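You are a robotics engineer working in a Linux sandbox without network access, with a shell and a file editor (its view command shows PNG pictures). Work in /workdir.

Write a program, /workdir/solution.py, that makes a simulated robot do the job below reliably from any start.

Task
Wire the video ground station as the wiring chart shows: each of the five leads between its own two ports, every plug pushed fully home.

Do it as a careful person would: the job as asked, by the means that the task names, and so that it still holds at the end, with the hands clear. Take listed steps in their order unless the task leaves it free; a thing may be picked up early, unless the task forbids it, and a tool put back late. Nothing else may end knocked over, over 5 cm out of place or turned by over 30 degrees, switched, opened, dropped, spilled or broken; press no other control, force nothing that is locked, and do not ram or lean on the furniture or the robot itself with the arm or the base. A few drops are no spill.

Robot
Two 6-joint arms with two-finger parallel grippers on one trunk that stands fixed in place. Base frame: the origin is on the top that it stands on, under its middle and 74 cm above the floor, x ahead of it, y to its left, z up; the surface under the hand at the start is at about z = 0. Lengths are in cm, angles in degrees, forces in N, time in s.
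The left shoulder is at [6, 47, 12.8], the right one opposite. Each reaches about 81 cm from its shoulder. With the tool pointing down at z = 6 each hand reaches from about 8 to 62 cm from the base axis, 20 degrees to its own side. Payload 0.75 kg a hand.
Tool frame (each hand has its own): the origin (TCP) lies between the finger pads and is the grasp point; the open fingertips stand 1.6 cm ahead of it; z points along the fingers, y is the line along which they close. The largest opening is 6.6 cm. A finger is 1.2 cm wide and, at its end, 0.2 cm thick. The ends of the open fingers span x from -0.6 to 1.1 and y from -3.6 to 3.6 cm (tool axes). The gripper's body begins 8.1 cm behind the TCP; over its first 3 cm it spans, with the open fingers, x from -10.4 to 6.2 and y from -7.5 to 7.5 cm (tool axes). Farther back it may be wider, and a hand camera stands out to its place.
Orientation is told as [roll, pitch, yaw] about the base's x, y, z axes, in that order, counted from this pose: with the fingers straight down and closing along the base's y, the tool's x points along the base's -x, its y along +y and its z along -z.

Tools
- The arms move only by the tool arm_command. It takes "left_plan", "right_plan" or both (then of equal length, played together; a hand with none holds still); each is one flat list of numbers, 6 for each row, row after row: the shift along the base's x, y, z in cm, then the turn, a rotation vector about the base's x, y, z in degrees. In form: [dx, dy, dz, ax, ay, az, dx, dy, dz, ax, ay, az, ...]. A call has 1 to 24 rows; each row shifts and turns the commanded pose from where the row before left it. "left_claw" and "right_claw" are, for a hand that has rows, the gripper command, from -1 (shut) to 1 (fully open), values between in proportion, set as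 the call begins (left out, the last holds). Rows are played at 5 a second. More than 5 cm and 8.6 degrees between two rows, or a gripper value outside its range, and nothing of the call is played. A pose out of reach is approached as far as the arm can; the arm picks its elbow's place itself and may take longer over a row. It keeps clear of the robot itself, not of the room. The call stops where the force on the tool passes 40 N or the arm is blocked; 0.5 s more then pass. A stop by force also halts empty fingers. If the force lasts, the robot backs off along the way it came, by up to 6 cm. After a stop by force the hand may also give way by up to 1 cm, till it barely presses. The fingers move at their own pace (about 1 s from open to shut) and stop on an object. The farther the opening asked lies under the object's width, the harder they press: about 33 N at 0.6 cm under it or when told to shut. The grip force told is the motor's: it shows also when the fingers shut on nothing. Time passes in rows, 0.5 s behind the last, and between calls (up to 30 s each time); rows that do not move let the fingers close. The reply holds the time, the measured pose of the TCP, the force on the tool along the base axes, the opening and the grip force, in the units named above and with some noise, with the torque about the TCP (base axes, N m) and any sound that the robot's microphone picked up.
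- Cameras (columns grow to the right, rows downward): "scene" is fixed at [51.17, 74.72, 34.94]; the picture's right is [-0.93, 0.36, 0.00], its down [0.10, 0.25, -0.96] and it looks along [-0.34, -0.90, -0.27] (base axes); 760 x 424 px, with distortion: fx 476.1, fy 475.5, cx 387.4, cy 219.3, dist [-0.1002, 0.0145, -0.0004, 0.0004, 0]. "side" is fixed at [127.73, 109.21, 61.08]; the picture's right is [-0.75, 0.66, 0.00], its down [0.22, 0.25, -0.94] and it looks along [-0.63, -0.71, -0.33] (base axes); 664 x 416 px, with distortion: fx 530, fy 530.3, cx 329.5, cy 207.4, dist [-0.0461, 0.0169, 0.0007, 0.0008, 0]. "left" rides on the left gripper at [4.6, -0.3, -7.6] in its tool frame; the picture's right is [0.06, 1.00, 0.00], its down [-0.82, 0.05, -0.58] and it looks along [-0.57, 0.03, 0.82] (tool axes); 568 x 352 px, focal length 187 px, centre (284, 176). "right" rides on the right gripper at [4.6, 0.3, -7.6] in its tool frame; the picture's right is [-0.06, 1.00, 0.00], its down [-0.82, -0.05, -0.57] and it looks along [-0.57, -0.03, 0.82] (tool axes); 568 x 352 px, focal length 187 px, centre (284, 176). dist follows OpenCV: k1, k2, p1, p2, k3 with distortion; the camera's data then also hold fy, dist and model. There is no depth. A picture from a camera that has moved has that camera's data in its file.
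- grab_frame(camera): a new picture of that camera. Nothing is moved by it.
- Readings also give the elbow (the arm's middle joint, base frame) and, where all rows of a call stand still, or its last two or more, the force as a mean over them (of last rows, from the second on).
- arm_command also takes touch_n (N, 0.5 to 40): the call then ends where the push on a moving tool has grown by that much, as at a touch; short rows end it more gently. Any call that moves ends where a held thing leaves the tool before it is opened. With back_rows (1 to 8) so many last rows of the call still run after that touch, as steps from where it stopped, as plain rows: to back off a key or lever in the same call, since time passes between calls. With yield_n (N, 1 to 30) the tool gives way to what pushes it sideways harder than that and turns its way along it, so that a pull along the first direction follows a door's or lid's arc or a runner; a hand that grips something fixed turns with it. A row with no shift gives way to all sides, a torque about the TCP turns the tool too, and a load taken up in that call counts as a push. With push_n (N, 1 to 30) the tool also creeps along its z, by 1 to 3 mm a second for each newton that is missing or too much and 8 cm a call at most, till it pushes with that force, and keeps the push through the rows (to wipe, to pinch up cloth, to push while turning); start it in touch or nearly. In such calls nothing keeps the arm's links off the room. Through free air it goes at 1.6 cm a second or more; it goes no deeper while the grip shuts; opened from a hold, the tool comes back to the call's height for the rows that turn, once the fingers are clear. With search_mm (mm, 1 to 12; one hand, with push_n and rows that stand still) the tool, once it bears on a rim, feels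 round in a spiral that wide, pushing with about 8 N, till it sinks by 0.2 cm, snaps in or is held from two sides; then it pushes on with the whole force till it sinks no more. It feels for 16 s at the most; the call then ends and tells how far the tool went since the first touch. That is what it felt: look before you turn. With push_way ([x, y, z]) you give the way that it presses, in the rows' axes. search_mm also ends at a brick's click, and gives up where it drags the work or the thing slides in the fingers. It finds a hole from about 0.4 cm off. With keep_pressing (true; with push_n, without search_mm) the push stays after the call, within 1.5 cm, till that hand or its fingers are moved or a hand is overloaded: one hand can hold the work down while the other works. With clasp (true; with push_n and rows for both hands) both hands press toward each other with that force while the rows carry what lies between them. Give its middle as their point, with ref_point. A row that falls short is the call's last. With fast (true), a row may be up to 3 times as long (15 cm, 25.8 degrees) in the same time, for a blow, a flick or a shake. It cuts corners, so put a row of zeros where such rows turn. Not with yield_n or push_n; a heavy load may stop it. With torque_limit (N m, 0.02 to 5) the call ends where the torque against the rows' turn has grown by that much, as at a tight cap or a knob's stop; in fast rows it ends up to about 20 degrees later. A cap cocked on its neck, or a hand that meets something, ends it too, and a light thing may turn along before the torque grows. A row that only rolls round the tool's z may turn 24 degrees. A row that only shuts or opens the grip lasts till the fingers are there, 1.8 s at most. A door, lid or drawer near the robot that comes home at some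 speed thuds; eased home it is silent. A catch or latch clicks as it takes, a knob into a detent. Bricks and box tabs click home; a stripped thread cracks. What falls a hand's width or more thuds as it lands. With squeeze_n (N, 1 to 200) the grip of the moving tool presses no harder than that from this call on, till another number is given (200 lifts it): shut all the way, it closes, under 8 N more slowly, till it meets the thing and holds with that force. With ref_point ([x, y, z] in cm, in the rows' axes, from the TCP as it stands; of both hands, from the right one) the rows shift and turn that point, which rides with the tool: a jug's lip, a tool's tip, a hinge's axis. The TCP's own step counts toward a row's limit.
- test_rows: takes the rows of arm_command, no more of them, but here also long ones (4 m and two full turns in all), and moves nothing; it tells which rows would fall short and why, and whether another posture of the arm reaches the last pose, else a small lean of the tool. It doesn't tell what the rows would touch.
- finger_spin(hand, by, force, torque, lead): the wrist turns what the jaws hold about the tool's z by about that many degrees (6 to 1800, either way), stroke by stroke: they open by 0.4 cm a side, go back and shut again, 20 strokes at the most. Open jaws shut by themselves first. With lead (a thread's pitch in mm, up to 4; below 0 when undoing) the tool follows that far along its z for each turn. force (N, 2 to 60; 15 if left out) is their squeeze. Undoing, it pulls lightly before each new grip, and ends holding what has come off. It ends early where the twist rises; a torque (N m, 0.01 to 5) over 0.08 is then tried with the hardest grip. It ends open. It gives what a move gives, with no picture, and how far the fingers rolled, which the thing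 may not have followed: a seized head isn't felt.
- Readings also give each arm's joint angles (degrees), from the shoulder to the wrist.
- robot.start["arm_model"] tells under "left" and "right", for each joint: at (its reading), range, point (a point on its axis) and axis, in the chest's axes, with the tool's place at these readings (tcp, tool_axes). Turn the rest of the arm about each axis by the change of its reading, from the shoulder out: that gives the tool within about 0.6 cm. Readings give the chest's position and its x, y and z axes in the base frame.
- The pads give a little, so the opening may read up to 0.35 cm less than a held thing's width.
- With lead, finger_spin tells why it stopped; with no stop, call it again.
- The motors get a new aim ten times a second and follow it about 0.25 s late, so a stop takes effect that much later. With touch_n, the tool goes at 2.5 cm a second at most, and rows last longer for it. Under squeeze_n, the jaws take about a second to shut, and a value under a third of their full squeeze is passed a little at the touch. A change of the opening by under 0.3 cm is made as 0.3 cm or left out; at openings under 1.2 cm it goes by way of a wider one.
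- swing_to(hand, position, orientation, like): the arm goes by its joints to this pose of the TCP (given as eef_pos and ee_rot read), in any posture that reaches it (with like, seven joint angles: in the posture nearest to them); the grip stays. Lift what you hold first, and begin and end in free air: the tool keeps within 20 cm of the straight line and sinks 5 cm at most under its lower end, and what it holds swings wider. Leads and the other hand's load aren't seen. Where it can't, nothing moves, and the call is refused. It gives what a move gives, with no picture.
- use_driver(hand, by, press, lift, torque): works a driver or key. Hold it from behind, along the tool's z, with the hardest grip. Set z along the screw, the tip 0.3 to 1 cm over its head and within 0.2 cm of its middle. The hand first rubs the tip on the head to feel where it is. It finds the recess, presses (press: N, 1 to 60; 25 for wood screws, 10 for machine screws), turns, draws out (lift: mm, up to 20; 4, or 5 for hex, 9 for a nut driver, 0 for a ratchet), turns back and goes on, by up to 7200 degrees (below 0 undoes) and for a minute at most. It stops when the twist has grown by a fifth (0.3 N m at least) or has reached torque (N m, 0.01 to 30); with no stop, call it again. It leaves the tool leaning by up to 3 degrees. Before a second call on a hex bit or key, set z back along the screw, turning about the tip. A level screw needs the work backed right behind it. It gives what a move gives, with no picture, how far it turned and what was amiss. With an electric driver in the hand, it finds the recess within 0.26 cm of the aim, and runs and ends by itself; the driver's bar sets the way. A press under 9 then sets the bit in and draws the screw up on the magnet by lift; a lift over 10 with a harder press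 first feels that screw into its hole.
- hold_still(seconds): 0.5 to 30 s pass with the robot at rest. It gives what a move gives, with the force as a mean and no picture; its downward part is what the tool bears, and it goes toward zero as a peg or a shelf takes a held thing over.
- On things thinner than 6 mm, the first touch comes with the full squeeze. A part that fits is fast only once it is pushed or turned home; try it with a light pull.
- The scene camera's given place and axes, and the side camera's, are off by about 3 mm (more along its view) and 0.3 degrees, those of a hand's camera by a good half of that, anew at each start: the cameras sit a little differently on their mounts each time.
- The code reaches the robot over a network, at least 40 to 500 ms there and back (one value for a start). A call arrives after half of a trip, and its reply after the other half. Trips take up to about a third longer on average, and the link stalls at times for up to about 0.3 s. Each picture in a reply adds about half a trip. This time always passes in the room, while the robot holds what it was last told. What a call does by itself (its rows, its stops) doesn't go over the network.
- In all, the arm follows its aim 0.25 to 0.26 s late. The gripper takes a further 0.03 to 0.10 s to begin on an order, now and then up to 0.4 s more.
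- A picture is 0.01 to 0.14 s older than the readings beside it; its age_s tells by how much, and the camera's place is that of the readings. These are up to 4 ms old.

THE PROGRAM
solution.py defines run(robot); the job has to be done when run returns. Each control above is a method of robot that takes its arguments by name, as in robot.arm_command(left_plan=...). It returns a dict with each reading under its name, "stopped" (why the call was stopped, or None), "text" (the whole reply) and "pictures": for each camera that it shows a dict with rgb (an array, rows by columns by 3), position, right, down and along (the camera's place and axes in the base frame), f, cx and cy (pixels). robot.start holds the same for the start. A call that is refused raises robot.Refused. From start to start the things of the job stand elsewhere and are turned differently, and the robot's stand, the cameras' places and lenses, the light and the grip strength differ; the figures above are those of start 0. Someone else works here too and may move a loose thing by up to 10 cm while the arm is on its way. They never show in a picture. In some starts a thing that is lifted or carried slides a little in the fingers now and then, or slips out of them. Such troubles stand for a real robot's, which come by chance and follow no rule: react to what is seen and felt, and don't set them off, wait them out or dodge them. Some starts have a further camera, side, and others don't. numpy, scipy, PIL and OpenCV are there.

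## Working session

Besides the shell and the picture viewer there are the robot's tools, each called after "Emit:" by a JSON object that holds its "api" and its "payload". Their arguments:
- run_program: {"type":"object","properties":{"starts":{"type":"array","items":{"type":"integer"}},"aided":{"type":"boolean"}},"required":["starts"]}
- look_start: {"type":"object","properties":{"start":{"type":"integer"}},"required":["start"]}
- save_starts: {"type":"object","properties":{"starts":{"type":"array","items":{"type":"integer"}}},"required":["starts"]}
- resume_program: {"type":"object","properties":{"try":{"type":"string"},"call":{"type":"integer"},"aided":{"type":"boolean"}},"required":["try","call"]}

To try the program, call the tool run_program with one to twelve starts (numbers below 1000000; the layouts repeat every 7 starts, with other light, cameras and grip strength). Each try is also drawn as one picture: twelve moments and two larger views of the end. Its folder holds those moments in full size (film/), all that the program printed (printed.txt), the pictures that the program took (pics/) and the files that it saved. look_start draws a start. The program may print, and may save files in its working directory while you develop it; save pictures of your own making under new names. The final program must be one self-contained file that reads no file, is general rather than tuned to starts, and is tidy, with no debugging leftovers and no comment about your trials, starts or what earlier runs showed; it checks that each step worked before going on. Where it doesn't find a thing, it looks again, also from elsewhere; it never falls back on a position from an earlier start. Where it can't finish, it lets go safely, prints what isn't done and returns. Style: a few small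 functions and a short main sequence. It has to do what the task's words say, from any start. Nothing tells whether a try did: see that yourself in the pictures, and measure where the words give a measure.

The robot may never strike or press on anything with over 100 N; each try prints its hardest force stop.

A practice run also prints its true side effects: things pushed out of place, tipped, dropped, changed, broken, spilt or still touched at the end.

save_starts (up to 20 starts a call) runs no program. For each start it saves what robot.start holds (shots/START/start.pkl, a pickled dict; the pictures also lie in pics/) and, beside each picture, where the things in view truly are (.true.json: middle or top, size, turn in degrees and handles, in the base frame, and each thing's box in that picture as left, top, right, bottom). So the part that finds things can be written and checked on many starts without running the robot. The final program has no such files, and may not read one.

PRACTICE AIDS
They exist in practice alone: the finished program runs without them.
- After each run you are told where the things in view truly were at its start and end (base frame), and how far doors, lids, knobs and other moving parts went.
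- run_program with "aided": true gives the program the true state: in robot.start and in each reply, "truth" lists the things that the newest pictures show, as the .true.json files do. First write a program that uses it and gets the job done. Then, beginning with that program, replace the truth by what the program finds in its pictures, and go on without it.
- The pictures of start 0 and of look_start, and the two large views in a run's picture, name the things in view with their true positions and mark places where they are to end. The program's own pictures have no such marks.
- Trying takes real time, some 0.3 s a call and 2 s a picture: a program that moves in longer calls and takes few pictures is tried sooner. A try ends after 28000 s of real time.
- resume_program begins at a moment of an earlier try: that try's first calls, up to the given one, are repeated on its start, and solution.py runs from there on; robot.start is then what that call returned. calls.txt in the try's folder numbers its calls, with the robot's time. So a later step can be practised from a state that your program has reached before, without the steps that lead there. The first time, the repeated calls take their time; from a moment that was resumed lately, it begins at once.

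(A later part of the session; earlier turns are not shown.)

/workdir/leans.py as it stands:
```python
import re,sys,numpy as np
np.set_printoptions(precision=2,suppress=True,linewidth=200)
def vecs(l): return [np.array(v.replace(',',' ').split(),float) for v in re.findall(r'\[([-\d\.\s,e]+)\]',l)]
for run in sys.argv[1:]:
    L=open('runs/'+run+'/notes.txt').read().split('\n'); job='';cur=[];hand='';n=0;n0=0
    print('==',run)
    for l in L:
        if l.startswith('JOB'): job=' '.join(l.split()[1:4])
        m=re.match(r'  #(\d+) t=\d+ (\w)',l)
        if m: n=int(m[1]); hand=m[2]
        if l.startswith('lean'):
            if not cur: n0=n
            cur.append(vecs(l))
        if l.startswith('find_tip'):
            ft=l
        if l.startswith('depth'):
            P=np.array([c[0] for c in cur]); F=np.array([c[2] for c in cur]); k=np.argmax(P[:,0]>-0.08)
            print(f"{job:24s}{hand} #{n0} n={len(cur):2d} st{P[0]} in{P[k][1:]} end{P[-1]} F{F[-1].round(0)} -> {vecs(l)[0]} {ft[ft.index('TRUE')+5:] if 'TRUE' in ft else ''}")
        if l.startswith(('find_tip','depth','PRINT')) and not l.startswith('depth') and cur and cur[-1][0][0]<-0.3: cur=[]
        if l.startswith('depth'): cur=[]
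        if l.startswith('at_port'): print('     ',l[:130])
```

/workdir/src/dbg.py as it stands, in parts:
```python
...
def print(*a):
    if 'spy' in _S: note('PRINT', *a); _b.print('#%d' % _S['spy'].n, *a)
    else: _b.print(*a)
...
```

View /workdir/start0/pics/000_scene.png

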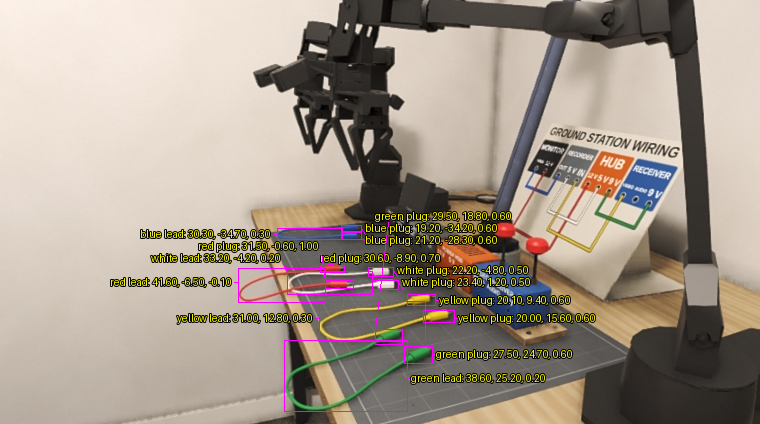

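```bash
cd /workdir && python leans.py 007_start1 007_start4 | head -80; ls runs/007_start1; cat runs/007_start1/printed.txt | head -50
```

```text
== 007_start1
white hub 5             l #113 n=25 st[-0.61 -0.01  0.01] in[-0.1  -0.11] end[ 0.39  0.06 -0.11] F[-1.  1.  1.] -> [ 0.49 -0.    0.05] d=[-0.05 -0.08  0.03] yaw 177.0 pitch -2
white hub 5             l #137 n=25 st[ 0.49 -0.    0.05] in[-0.    0.05] end[ 0.33 -0.05 -0.08] F[-3. -0.  3.] -> [0.43 0.01 0.05] d=[-0.02 -0.12 -0.01] yaw 179.0 pitch 0
white hub 5             l #169 n=25 st[0.43 0.01 0.05] in[0.01 0.05] end[ 0.29 -0.06 -0.11] F[-1.  1.  1.] -> [0.4  0.01 0.05] d=[-0.11 -0.02  0.02] yaw 179.0 pitch 1
white hub 5             l #207 n=26 st[ 0.4   0.01 -0.05] in[ 0.01 -0.05] end[ 0.32 -0.06 -0.16] F[-2.  4.  3.] -> [0.41 0.01 0.08] d=[-0.14 -0.11 -0.05] yaw 179.0 pitch -5
white hub 5             l #241 n=26 st[0.41 0.01 0.18] in[0.01 0.18] end[ 0.39  0.03 -0.05] F[-2.  2.  3.] -> [0.5  0.1  0.01] d=[-0.05 -0.04  0.02] yaw 178.0 pitch 0
white hub 5             l #313 n=26 st[0.5  0.1  0.01] in[0.1  0.01] end[ 0.83 -0.07  0.  ] F[15. 17. 11.] -> [0.87 0.   0.05] d=[-0.07 -0.04 -0.  ] yaw 178.0 pitch -1
      at_port 1.00 [-0.05  0.06  0.03] [14.84  6.13  3.63] hd 179.1 pitch -0.9 TRUE d=[-0.   -0.    0.03] yaw 179.0 pitch -1
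white recorder 5        r #395 n=22 st[-0.47 -0.05 -0.04] in[ 0.04 -0.18] end[ 0.79  0.02 -0.03] F[18. -2. -6.] -> [0.96 0.02 0.04] d=[-0.11 -0.03  0.02] yaw 180.0 pitch 0
      at_port 1.00 [0.03 0.01 0.02] [13.34 -6.4   3.6 ] hd 180.3 pitch -0.0 TRUE d=[-0.08 -0.03 -0.  ] yaw 180.0 pitch 0
red hub 12              r #459 n=29 st[-0.52 -0.22  0.35] in[ 0.11 -0.11] end[0.85 0.06 0.06] F[ -6. -12.  -2.] -> [ 1.   -0.02  0.09] d=[-0.   -0.03  0.07] yaw 180.0 pitch 1
      at_port 0.76 [0.03 0.   0.02] [14.76  1.99  3.62] hd 180.1 pitch -0.8 TRUE d=[-0.03 -0.04  0.02] yaw 180.0 pitch 1
red monitor 12          r #522 n=15 st[-0.58 -0.07  0.01] in[0.08 0.01] end[ 0.89  0.02 -0.01] F[17. -4.  3.] -> [ 1.04 -0.02  0.04] d=[-0.04 -0.02  0.03] yaw 180.0 pitch 1
      at_port 0.55 [0.07 0.01 0.03] [ 13.3 -17.6   3.6] hd 180.3 pitch -1.6 TRUE d=[-0.07 -0.02  0.  ] yaw 180.0 pitch 1
blue recorder OUT       r #576 n=19 st[-0.54  0.02  0.04] in[-0.02 -0.03] end[ 0.81  0.05 -0.04] F[20. -2.  4.] -> [0.97 0.01 0.02] d=[-0.12 -0.03  0.  ] yaw 180.0 pitch 1
      at_port 0.87 [0.04 0.01 0.02] [ 13.34 -10.8    3.6 ] hd 180.2 pitch 0.2 TRUE d=[-0.09 -0.02  0.  ] yaw 180.0 pitch 0
blue monitor VIDEO      r #635 n=19 st[-0.62  0.03 -0.01] in[-0.02  0.03] end[ 0.79 -0.01 -0.02] F[31. -6.  5.] -> [ 0.97 -0.01  0.01] d=[-0.12 -0.01  0.  ] yaw 180.0 pitch 0
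      at_port 0.53 [ 0.04 -0.01  0.03] [ 13.33 -22.58   3.61] hd 180.3 pitch -0.6 TRUE d=[-0.09 -0.01  0.01] yaw 180.0 pitch 0
yellow recorder IN      l #696 n=30 st[-0.52  0.01  0.06] in[-0.02 -0.07] end[ 0.95 -0.03 -0.16] F[-1.  4.  3.] -> [ 0.95 -0.01  0.06] d=[-0.02 -0.09  0.06] yaw 179.0 pitch -1
yellow recorder IN      l #725 n=30 st[ 0.95 -0.01  0.06] in[-0.01  0.06] end[ 0.68 -0.01 -0.19] F[-1.  3.  1.] -> [ 0.8  -0.01  0.07] d=[-0.05 -0.04 -0.05] yaw 178.0 pitch -3
yellow recorder IN      l #765 n=31 st[ 0.8  -0.01  0.07] in[-0.01  0.07] end[ 0.67 -0.01 -0.19] F[-3.  6.  3.] -> [ 0.78 -0.01  0.08] d=[-0.05 -0.03 -0.02] yaw 179.0 pitch -2
yellow recorder IN      l #810 n=31 st[ 0.78 -0.01 -0.02] in[-0.01 -0.02] end[ 0.75 -0.06 -0.19] F[ 1. -2.  4.] -> [0.78 0.01 0.09] d=[-0.12 -0.09 -0.12] yaw 179.0 pitch -5
green hub 9             l #849 n=24 st[0.78 0.01 0.19] in[0.01 0.19] end[ 0.94 -0.12  0.01] F[14. 15. -0.] -> [ 1.   -0.09  0.02] d=[-0.   -0.06 -0.01] yaw 179.0 pitch 2
      at_port 0.63 [ 0.06  0.04 -0.01] [14.73 10.34  3.59] hd 179.3 pitch 0.4 TRUE d=[-0.05 -0.08 -0.11] yaw 179.0 pitch 2
green receiver 9        l #1283 n=14 st[-0.56 -0.03 -0.04] in[-0.11  0.01] end[ 0.89 -0.13 -0.1 ] F[16. 14. 10.] -> [ 0.93 -0.02  0.12] d=[-0.05 -0.07 -0.07] yaw 179.0 pitch -1
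      at_port 0.97 [0.05 0.01 0.01] [14.74 23.68  3.61] hd 179.6 pitch -0.2 TRUE d=[-0.05 -0.05  0.01] yaw 180.0 pitch -1
      at_port 0.97 [0.04 0.02 0.01] [14.74 23.67  3.61] hd 179.8 pitch -0.2 TRUE d=[-0.04 -0.06  0.01] yaw 180.0 pitch -1
      at_port -0.00 [0. 0. 0.] [14.79 15.29  3.6 ] hd 180.0 pitch 0.0 TRUE d=[-4.9   0.06  3.  ] yaw 143.0 pitch 0
      at_port 0.67 [ 0.05  0.04 -0.01] [14.74 10.35  3.59] hd 178.9 pitch 0.3 TRUE d=[-0.05 -0.08 -0.01] yaw 179.0 pitch 1
      at_port 1.00 [-0.07  0.04  0.03] [14.86  6.15  3.63] hd 179.3 pitch -1.1 TRUE d=[ 0.02 -0.08  0.03] yaw 179.0 pitch -1
      at_port 0.67 [-0.01  0.02  0.02] [14.8   1.97  3.62] hd 179.7 pitch -0.2 TRUE d=[ 0.01 -0.06  0.02] yaw 179.0 pitch 0
      at_port 0.84 [-0.79 -0.02 -0.  ] [14.16 -2.27  3.58] hd 180.8 pitch -0.5 TRUE d=[-0.02  0.    0.08] yaw 181.0 pitch -3
green receiver 9        r #1340 n=27 st[-0.42  0.03  0.03] in[0.1  0.13] end[ 0.6   0.08 -0.01] F[ -7. -10.   2.] -> [0.73 0.01 0.13] d=[ 0.21 -0.01  0.21] yaw 181.0 pitch -2
green receiver 9        r #1367 n=30 st[0.73 0.01 0.13] in[0.01 0.13] end[1.11 0.06 0.07] F[-5. -6. -1.] -> [1.24 0.   0.15] d=[ 0.21 -0.03  0.25] yaw 180.0 pitch -1
green receiver 9        r #1407 n=30 st[1.24 0.   0.15] in[0.   0.15] end[1.09 0.09 0.02] F[-5. -6.  0.] -> [ 1.23 -0.01  0.14] d=[ 0.2  -0.03  0.19] yaw 180.0 pitch 0
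green receiver 9        r #1449 n=28 st[ 1.23 -0.01  0.04] in[-0.01  0.04] end[ 0.41  0.14 -0.04] F[ -5. -10.   2.] -> [0.6  0.01 0.17] d=[ 0.24 -0.09  0.03] yaw 179.0 pitch -6
== 007_start4
red hub 12              r #465 n=27 st[-0.63 -0.    0.07] in[-0.03  0.11] end[1.14 0.01 0.05] F[16. -6.  2.] -> [ 1.04  0.03 -0.05] d=[-0.02 -0.04  0.07] yaw 180.0 pitch 1
      at_port 0.67 [0.01 0.02 0.02] [13.81  1.61  3.6 ] hd 180.3 pitch -0.6 TRUE d=[-0.01 -0.04 -0.  ] yaw 180.0 pitch 1
red monitor 12          r #538 n=14 st[-0.38  0.02 -0.04] in[-0.02  0.  ] end[ 1.08 -0.03  0.02] F[15. -1.  2.] -> [ 0.96 -0.01  0.07] d=[-0.04 -0.04 -0.03] yaw 180.0 pitch -1
      at_port 0.51 [ 0.02 -0.02  0.03] [ 14.   -19.17   3.63] hd 180.1 pitch -1.6 TRUE d=[-0.02 -0.02  0.03] yaw 180.0 pitch -1
blue recorder OUT       r #587 n=25 st[-0.5  -0.04 -0.05] in[ 0. -0.] end[1.17 0.03 0.13] F[-4. -5.  3.] -> [1.03 0.02 0.11] d=[-0.07 -0.04  0.09] yaw 180.0 pitch 0
      at_port 0.84 [0.01 0.   0.03] [ 14.01 -12.39   3.63] hd 180.1 pitch -0.4 TRUE d=[ 0.05 -0.05  0.03] yaw 180.0 pitch 0
blue monitor VIDEO      r #640 n=13 st[-0.6  -0.02 -0.03] in[-0.07 -0.05] end[ 1.02 -0.   -0.  ] F[15. -2.  0.] -> [0.94 0.01 0.01] d=[-0.09 -0.04  0.01] yaw 180.0 pitch 0
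      at_port 0.48 [ 0.02 -0.02  0.06] [ 14.   -24.16   3.66] hd 179.9 pitch -1.8 TRUE d=[-0.06 -0.02  0.06] yaw 180.0 pitch 0
yellow recorder IN      l #944 n=30 st[-0.51  0.    0.03] in[ 0.03 -0.08] end[0.83 0.12 0.15] F[-6. 11. -2.] -> [0.8  0.04 0.05] d=[-0.06 -0.02  0.02] yaw 183.0 pitch 2
yellow recorder IN      l #973 n=30 st[0.8  0.04 0.05] in[0.04 0.05] end[0.9  0.12 0.13] F[-5. 11. -3.] -> [0.85 0.04 0.05] d=[-0.03 -0.03 -0.01] yaw 183.0 pitch 2
yellow recorder IN      l #1012 n=29 st[0.85 0.04 0.05] in[0.04 0.05] end[0.25 0.05 0.02] F[-7. 16.  1.] -> [ 0.19 -0.06  0.03] d=[-0.06 -0.06  0.01] yaw 182.0 pitch 3
yellow recorder IN      l #1052 n=30 st[ 0.19 -0.06 -0.07] in[-0.06 -0.07] end[ 0.23  0.07 -0.05] F[-6. 13.  0.] -> [ 0.19 -0.14 -0.03] d=[-0.07 -0.08  0.05] yaw 181.0 pitch -3
yellow receiver VIDEO   l #1093 n=19 st[ 0.19 -0.14  0.07] in[-0.14  0.07] end[1.42 0.14 0.08] F[ 16. -15.  -0.] -> [ 1.36 -0.01  0.05] d=[-0.02 -0.02  0.03] yaw 180.0 pitch 0
      at_port 0.91 [-0.03  0.01  0.02] [13.8  14.93  3.59] hd 180.3 pitch -1.2 TRUE d=[-0.03 -0.03 -0.  ] yaw 180.0 pitch 0
yellow recorder IN      l #1199 n=30 st[-0.55  0.02 -0.01] in[0.2  0.19] end[0.8  0.14 0.1 ] F[-6. 10.  0.] -> [0.87 0.02 0.15] d=[ 0.18 -0.03  0.17] yaw 182.0 pitch -1
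yellow recorder IN      l #1228 n=21 st[0.87 0.02 0.15] in[0.02 0.15] end[0.   0.09 0.1 ] F[10.  2.  9.] -> [ 0.03 -0.11  0.13] d=[ 0.21 -0.03  0.12] yaw 181.0 pitch -2
yellow recorder IN      l #1282 n=31 st[-0.44 -0.04 -0.03] in[-0.05  0.03] end[0.84 0.07 0.06] F[-6. 11.  1.] -> [0.74 0.01 0.12] d=[ 0.19 -0.02  0.15] yaw 182.0 pitch 3
yellow recorder IN      l #1312 n=28 st[0.74 0.01 0.02] in[0.01 0.02] end[0.9  0.11 0.11] F[-6.  9. -2.] -> [0.82 0.01 0.15] d=[ 0.2  -0.01  0.15] yaw 183.0 pitch -2
yellow recorder IN      l #1350 n=32 st[0.82 0.01 0.25] in[0.01 0.25] end[1.07 0.06 0.11] F[-6. 13. -1.] -> [ 1.   -0.09  0.09] d=[-0.08 -0.02  0.06] yaw 182.0 pitch 1
yellow recorder IN      l #1435 n=33 st[ 1.   -0.09  0.09] in[-0.09  0.09] end[1.14 0.01 0.17] F[-9. 16.  0.] -> [ 0.7  -0.03  0.09] d=[-0.19  0.03  0.01] yaw 183.0 pitch 2
yellow recorder IN      l #1480 n=46 st[ 0.7  -0.03  0.09] in[-0.03  0.09] end[0.96 0.07 0.07] F[ 4.  1. -2.] -> [0.67 0.03 0.1 ] d=[-0.17  0.03  0.19] yaw 176.0 pitch -1
yellow recorder IN      l #1535 n=31 st[0.67 0.03 0.  ] in[0.03 0.  ] end[ 0.78  0.02 -0.01] F[-7. 10.  0.] -> [ 0.68 -0.01  0.15] d=[-0.2   0.02  0.14] yaw 184.0 pitch -5
yellow recorder IN      l #1573 n=31 st[ 0.68 -0.01  0.25] in[-0.01  0.25] end[0.7  0.03 0.06] F[-7. 11. -1.] -> [0.77 0.01 0.17] d=[0.21 0.05 0.09] yaw 183.0 pitch -3
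yellow recorder IN      l #1769 n=31 st[0.77 0.01 0.17] in[0.01 0.17] end[0.86 0.   0.05] F[-8. 13. -0.] -> [ 0.73 -0.01  0.11] d=[0.18 0.06 0.09] yaw 185.0 pitch 0
yellow recorder IN      l #1808 n=31 st[ 0.73 -0.01  0.11] in[-0.01  0.11] end[ 0.92 -0.01  0.12] F[-7. 13. -2.] -> [ 0.63 -0.05  0.03] d=[-0.03  0.1   0.17] yaw 185.0 pitch 3
yellow recorder IN      l #1845 n=31 st[ 0.63 -0.05 -0.07] in[-0.05 -0.07] end[ 0.83 -0.11  0.23] F[-7. 11. -0.] -> [ 0.35 -0.03  0.1 ] d=[-0.06  0.16  0.21] yaw 186.0 pitch 0
green hub 9             l #1889 n=22 st[ 0.35 -0.03  0.2 ] in[-0.03  0.2 ] end[ 1.28  0.14 -0.01] F[ 18. -18. -10.] -> [ 1.08  0.02 -0.26] d=[-0.24 -0.04 -0.06] yaw 181.0 pitch 0
      at_port 0.69 [ 0.01 -0.01 -0.  ] [13.78 10.04  3.57] hd 180.7 pitch 0.0 TRUE d=[-0.05 -0.01 -0.03] yaw 181.0 pitch 0
green receiver 9        l #1985 n=14 st[-0.53 -0.03 -0.07] in[ 0.1  -0.01] end[ 1.18  0.11 -0.02] F[ 18. -13.  -7.] -> [ 1.08 -0.05 -0.04] d=[-0.17  0.02 -0.05] yaw 181.0 pitch 1
      at_port 0.95 [ 0.09 -0.03  0.02] [13.64 23.36  3.59] hd 180.6 pitch -0.6 TRUE d=[-0.19  0.01 -0.01] yaw 181.0 pitch 0
      at_port 0.96 [ 0.08 -0.03  0.02] [13.65 23.36  3.59] hd 180.9 pitch -1.0 TRUE d=[-0.17  0.   -0.01] yaw 181.0 pitch 0
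      at_port 0.92 [-0.05  0.03  0.02] [13.81 14.91  3.6 ] hd 179.8 pitch -1.5 TRUE d=[-0.01 -0.05  0.  ] yaw 180.0 pitch 0
      at_port 0.72 [ 0.01 -0.01 -0.  ] [13.78 10.05  3.57] hd 180.3 pitch -0.3 TRUE d=[-0.05 -0.01 -0.03] yaw 181.0 pitch 0
      at_port 0.01 [-0.33 -0.01  0.  ] [14.13  5.84  3.58] hd 179.7 pitch 0.0 TRUE d=[-7.24  4.59  3.08] yaw 191.0 pitch 0
      at_port 0.76 [-0.07  0.05  0.01] [13.89  1.58  3.59] hd 179.2 pitch -1.2 TRUE d=[-0.03 -0.07  0.09] yaw 179.0 pitch -2
      at_port 0.00 [-0.5 -0.   0. ] [14.52 -3.88  3.6 ] hd 180.0 pitch 0.0 TRUE d=[-8.59  2.06  2.8 ] yaw 233.0 pitch 9
      at_port 0.12 [-0.88 -0.03 -0.  ] [14.9  -7.96  3.6 ] hd 180.3 pitch 0.1 TRUE d=[-10.37   0.48   3.1 ] yaw 218.0 pitch 0
      at_port 0.89 [0.02 0.01 0.01] [ 14.   -12.4    3.61] hd 180.1 pitch 0.1 TRUE d=[-0.06 -0.06  0.01] yaw 180.0 pitch 0
      at_port 0.62 [ 0.   -0.03  0.02] [ 14.01 -19.15   3.62] hd 180.8 pitch -1.4 TRUE d=[-0.   -0.01  0.02] yaw 181.0 pitch -1
      at_port 0.64 [ 0.01 -0.02  0.03] [ 14.   -24.16   3.63] hd 180.1 pitch -0.7 TRUE d=[-0.06 -0.02  0.03] yaw 180.0 pitch 0
yellow recorder IN      r #2317 n=27 st[-0.63 -0.    0.05] in[-0.08 -0.01] end[ 1.45 -0.01 -0.09] F[17. -6.  5.] -> [ 1.35 -0.    0.15] d=[ 0.05 -0.05  0.02] yaw 180.0 pitch -2
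      at_port 0.72 [-0.02 -0.02  0.02] [14.05 -3.87  3.62] hd 180.1 pitch -1.1 TRUE d=[ 0.03 -0.03  0.12] yaw 180.0 pitch -1
      at_port 0.97 [-0.06 -0.01  0.01] [13.79 23.35  3.59] hd 180.9 pitch -0.9 TRUE d=[-0.04 -0.01 -0.01] yaw 181.0 pitch 0
calls.txt
film
film.png
log.pkl
notes.txt
pics
printed.txt
solution.py
#76 white lead: the plug needs another hold
#255 white lead: the plug does not go home
#856 yellow lead: the plug does not go home
#911 yellow lead: the plug is not where it was seen
#964 yellow lead: the plug is not where it was seen
#979 yellow lead: the plug lies out of reach
#1033 yellow lead: the plug is not where it was seen
#1086 yellow lead: the plug is not where it was seen
#1139 yellow lead: the plug is not where it was seen
#1192 yellow lead: the plug is not where it was seen
#1501 the plug does not go home
#1502 Not plugged in: receiver VIDEO, recorder IN
```

```bash
cd /workdir && cat jm2.py jm3.py jm4.py | head -80; cat off.py; nproc; python - <<'E'
import pickle
s=pickle.load(open('/workdir/shots/0/start.pkl','rb'))
print(s['arm_model']['left']); print([k for k in s])
E
```

```text
exec(open('jm.py').read().split("if __name__")[0])
M,O=track('007_start1','right')
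for o in O:
    if 355<o['n']<420: print(o['n'],len(o['rows']),'q',o['q'],'e',o['e'],'tau',o['tau'],'F',o['F'][:3])
exec(open('jm.py').read().split("if __name__")[0])
for run in ('007_start1','007_start4','007_start3'):
  for side in ('left','right'):
    M,O=track(run,side); seq=[]; res={}
    def isstroke(o): r=o['rows']; return 7<=len(r)<=11 and r[0,0]>0.2 and r[-2,0]<-0.2 and not r[-1].any()
    for a,b in zip(O,O[1:]):
        if isstroke(a) and isstroke(b) and not b['stop']:
            d=b['lag']-a['lag']; tipoff=b['now'].R@[-0.6,0,2.6]; tipoff=np.array([-2.8,0,-1.2])
            t=d[:3]+np.cross(np.radians(d[3:]),tipoff); res.setdefault(int(round(b['now'].p[1]/4))*4,[]).append(np.r_[t,d[3:],b['e']-a['e']])
    for k in sorted(res): a=np.array(res[k]); print(run,side,k,len(a),'rms',np.sqrt((a**2).mean(0)))
exec(open('jm.py').read().split("if __name__")[0])
M,O=track('007_start1','left')
for o in O:
    if 683<o['n']<705 or 103<o['n']<118: print(o['n'],len(o['rows']),'qc',(o['q']+o['e']),'q',o['q'],'e',o['e'],'p',o['now'].p)
exec(open('src/a_vision.py').read()); exec(open('src/b_motion.py').read()); exec(open('src/c_job.py').read()); exec(open('src/dbg.py').read())
import pickle,os
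from dev import loadpic
from pic import picmap
class Run:
    def __init__(s,name): s.d='runs/'+name; s.m=picmap(s.d); s.L=pickle.load(open(s.d+'/log.pkl','rb'))
    def view(s,n):
        v=View(loadpic(s.m[n])); s.prior(v,n); locate(v,np.array([0.5,2.0])); v.truth=s.L[n-1][2].get('truth'); return v
    def prior(s,v,n):
        import re
        if not hasattr(s,'tw'): s.tw={int(l.split()[1]):np.array(re.search(r'twist \[(.*?)\]',l)[1].split(),float) for l in open(s.d+'/notes.txt') if l.startswith('look') and 'twist [' in l}
        if n in s.tw: v.pose=Pose(turn(np.radians(s.tw[n]))@v.pose.R,v.pose.p+np.cross(np.radians(s.tw[n]),v.pose.R@[0,-2,20])*0)
def truepose(v,colour,near):
    lead=LEADS[colour]; t=min([t for t in v.truth if t['name']==colour+' plug'],key=lambda t:np.linalg.norm(np.array(t['centre'])-near))
    return Pose(about(Z,t['yaw']+90)@about(Y,90-t['tilt']),np.array(t['centre'])).nudged([0,0,0,-(lead.pin-1)/2,0,0])
def over(v,lead,poses,half=70,sc=4,gamma=0.6):
    c=np.round(v.pixels(poses[0].p)).astype(int); x0,y0=np.clip(c-half,0,[568-2*half,352-2*half])
    im=cv2.resize((255*(v.rgb[y0:y0+2*half,x0:x0+2*half]/255)**gamma).astype(np.uint8),None,fx=sc,fy=sc,interpolation=cv2.INTER_CUBIC)[...,::-1].copy()
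    for p,col in zip(poses,((255,0,255),(0,255,255),(255,255,0),(0,0,255))):
        for q in v.pixels(p(outline(v,lead,p)[0]))[::2]: cv2.circle(im,tuple(np.round((q-[x0,y0]+.5)*sc-.5).astype(int)),1,col,-1)
    return im
def sheet(ims,cols=3):
    ims=list(ims)+[0*ims[0]]*(-len(ims)%cols)
    cv2.imwrite('v/a.png',np.vstack([np.hstack(ims[i:i+cols]) for i in range(0,len(ims),cols)]))
def desc(p): return f"{p.p} hd {bearing(p.R[:,0])%360:.1f} pitch {np.degrees(np.arcsin(-p.R[2,0])):.1f} roll {np.degrees(np.arcsin(p.R[2,1])):.1f}"
2
{'at': [51.27, 13.18, 0.0, 69.56, 0.01, 98.26, 50.9], 'range': [[-175.0, 175.0], [-104.0, 70.0], [0.0, 0.0], [2.0, 178.0], [-175.0, 175.0], [-105.0, 126.0], [-175.0, 175.0]], 'point': [[6.0, 47.0, -4.8], [6.0, 47.0, 0.0], [6.0, 47.0, 0.0], [13.91, 37.14, 27.86], [26.32, 21.66, 30.38], [32.53, 13.93, 31.65], [32.41, 14.07, 21.18]], 'axis': [[0.0, 0.0, -1.0], [0.7801, 0.6256, 0.0], [0.0, 0.0, 0.0], [0.7801, 0.6256, 0.0], [-0.6206, 0.7738, -0.1264], [0.7801, 0.6256, -0.0001], [0.011, -0.0135, 0.9998]], 'slides': [False, False, False, False, False, False, False], 'tcp': [32.31, 14.2, 11.68], 'tool_axes': [[-0.9999, 0.0056, 0.0103], [0.0058, 0.9999, 0.0134], [-0.0102, 0.0135, -0.9999]]}
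['stopped', 'text', 't', 'left_eef_pos', 'left_ee_rot', 'left_contact_force', 'left_torque', 'left_opening', 'left_grasp_force', 'left_joint angles', 'left_elbow', 'right_eef_pos', 'right_ee_rot', 'right_contact_force', 'right_torque', 'right_opening', 'right_grasp_force', 'right_joint angles', 'right_elbow', 'chest position', 'chest axes', 'pictures', 'arm_model']
```

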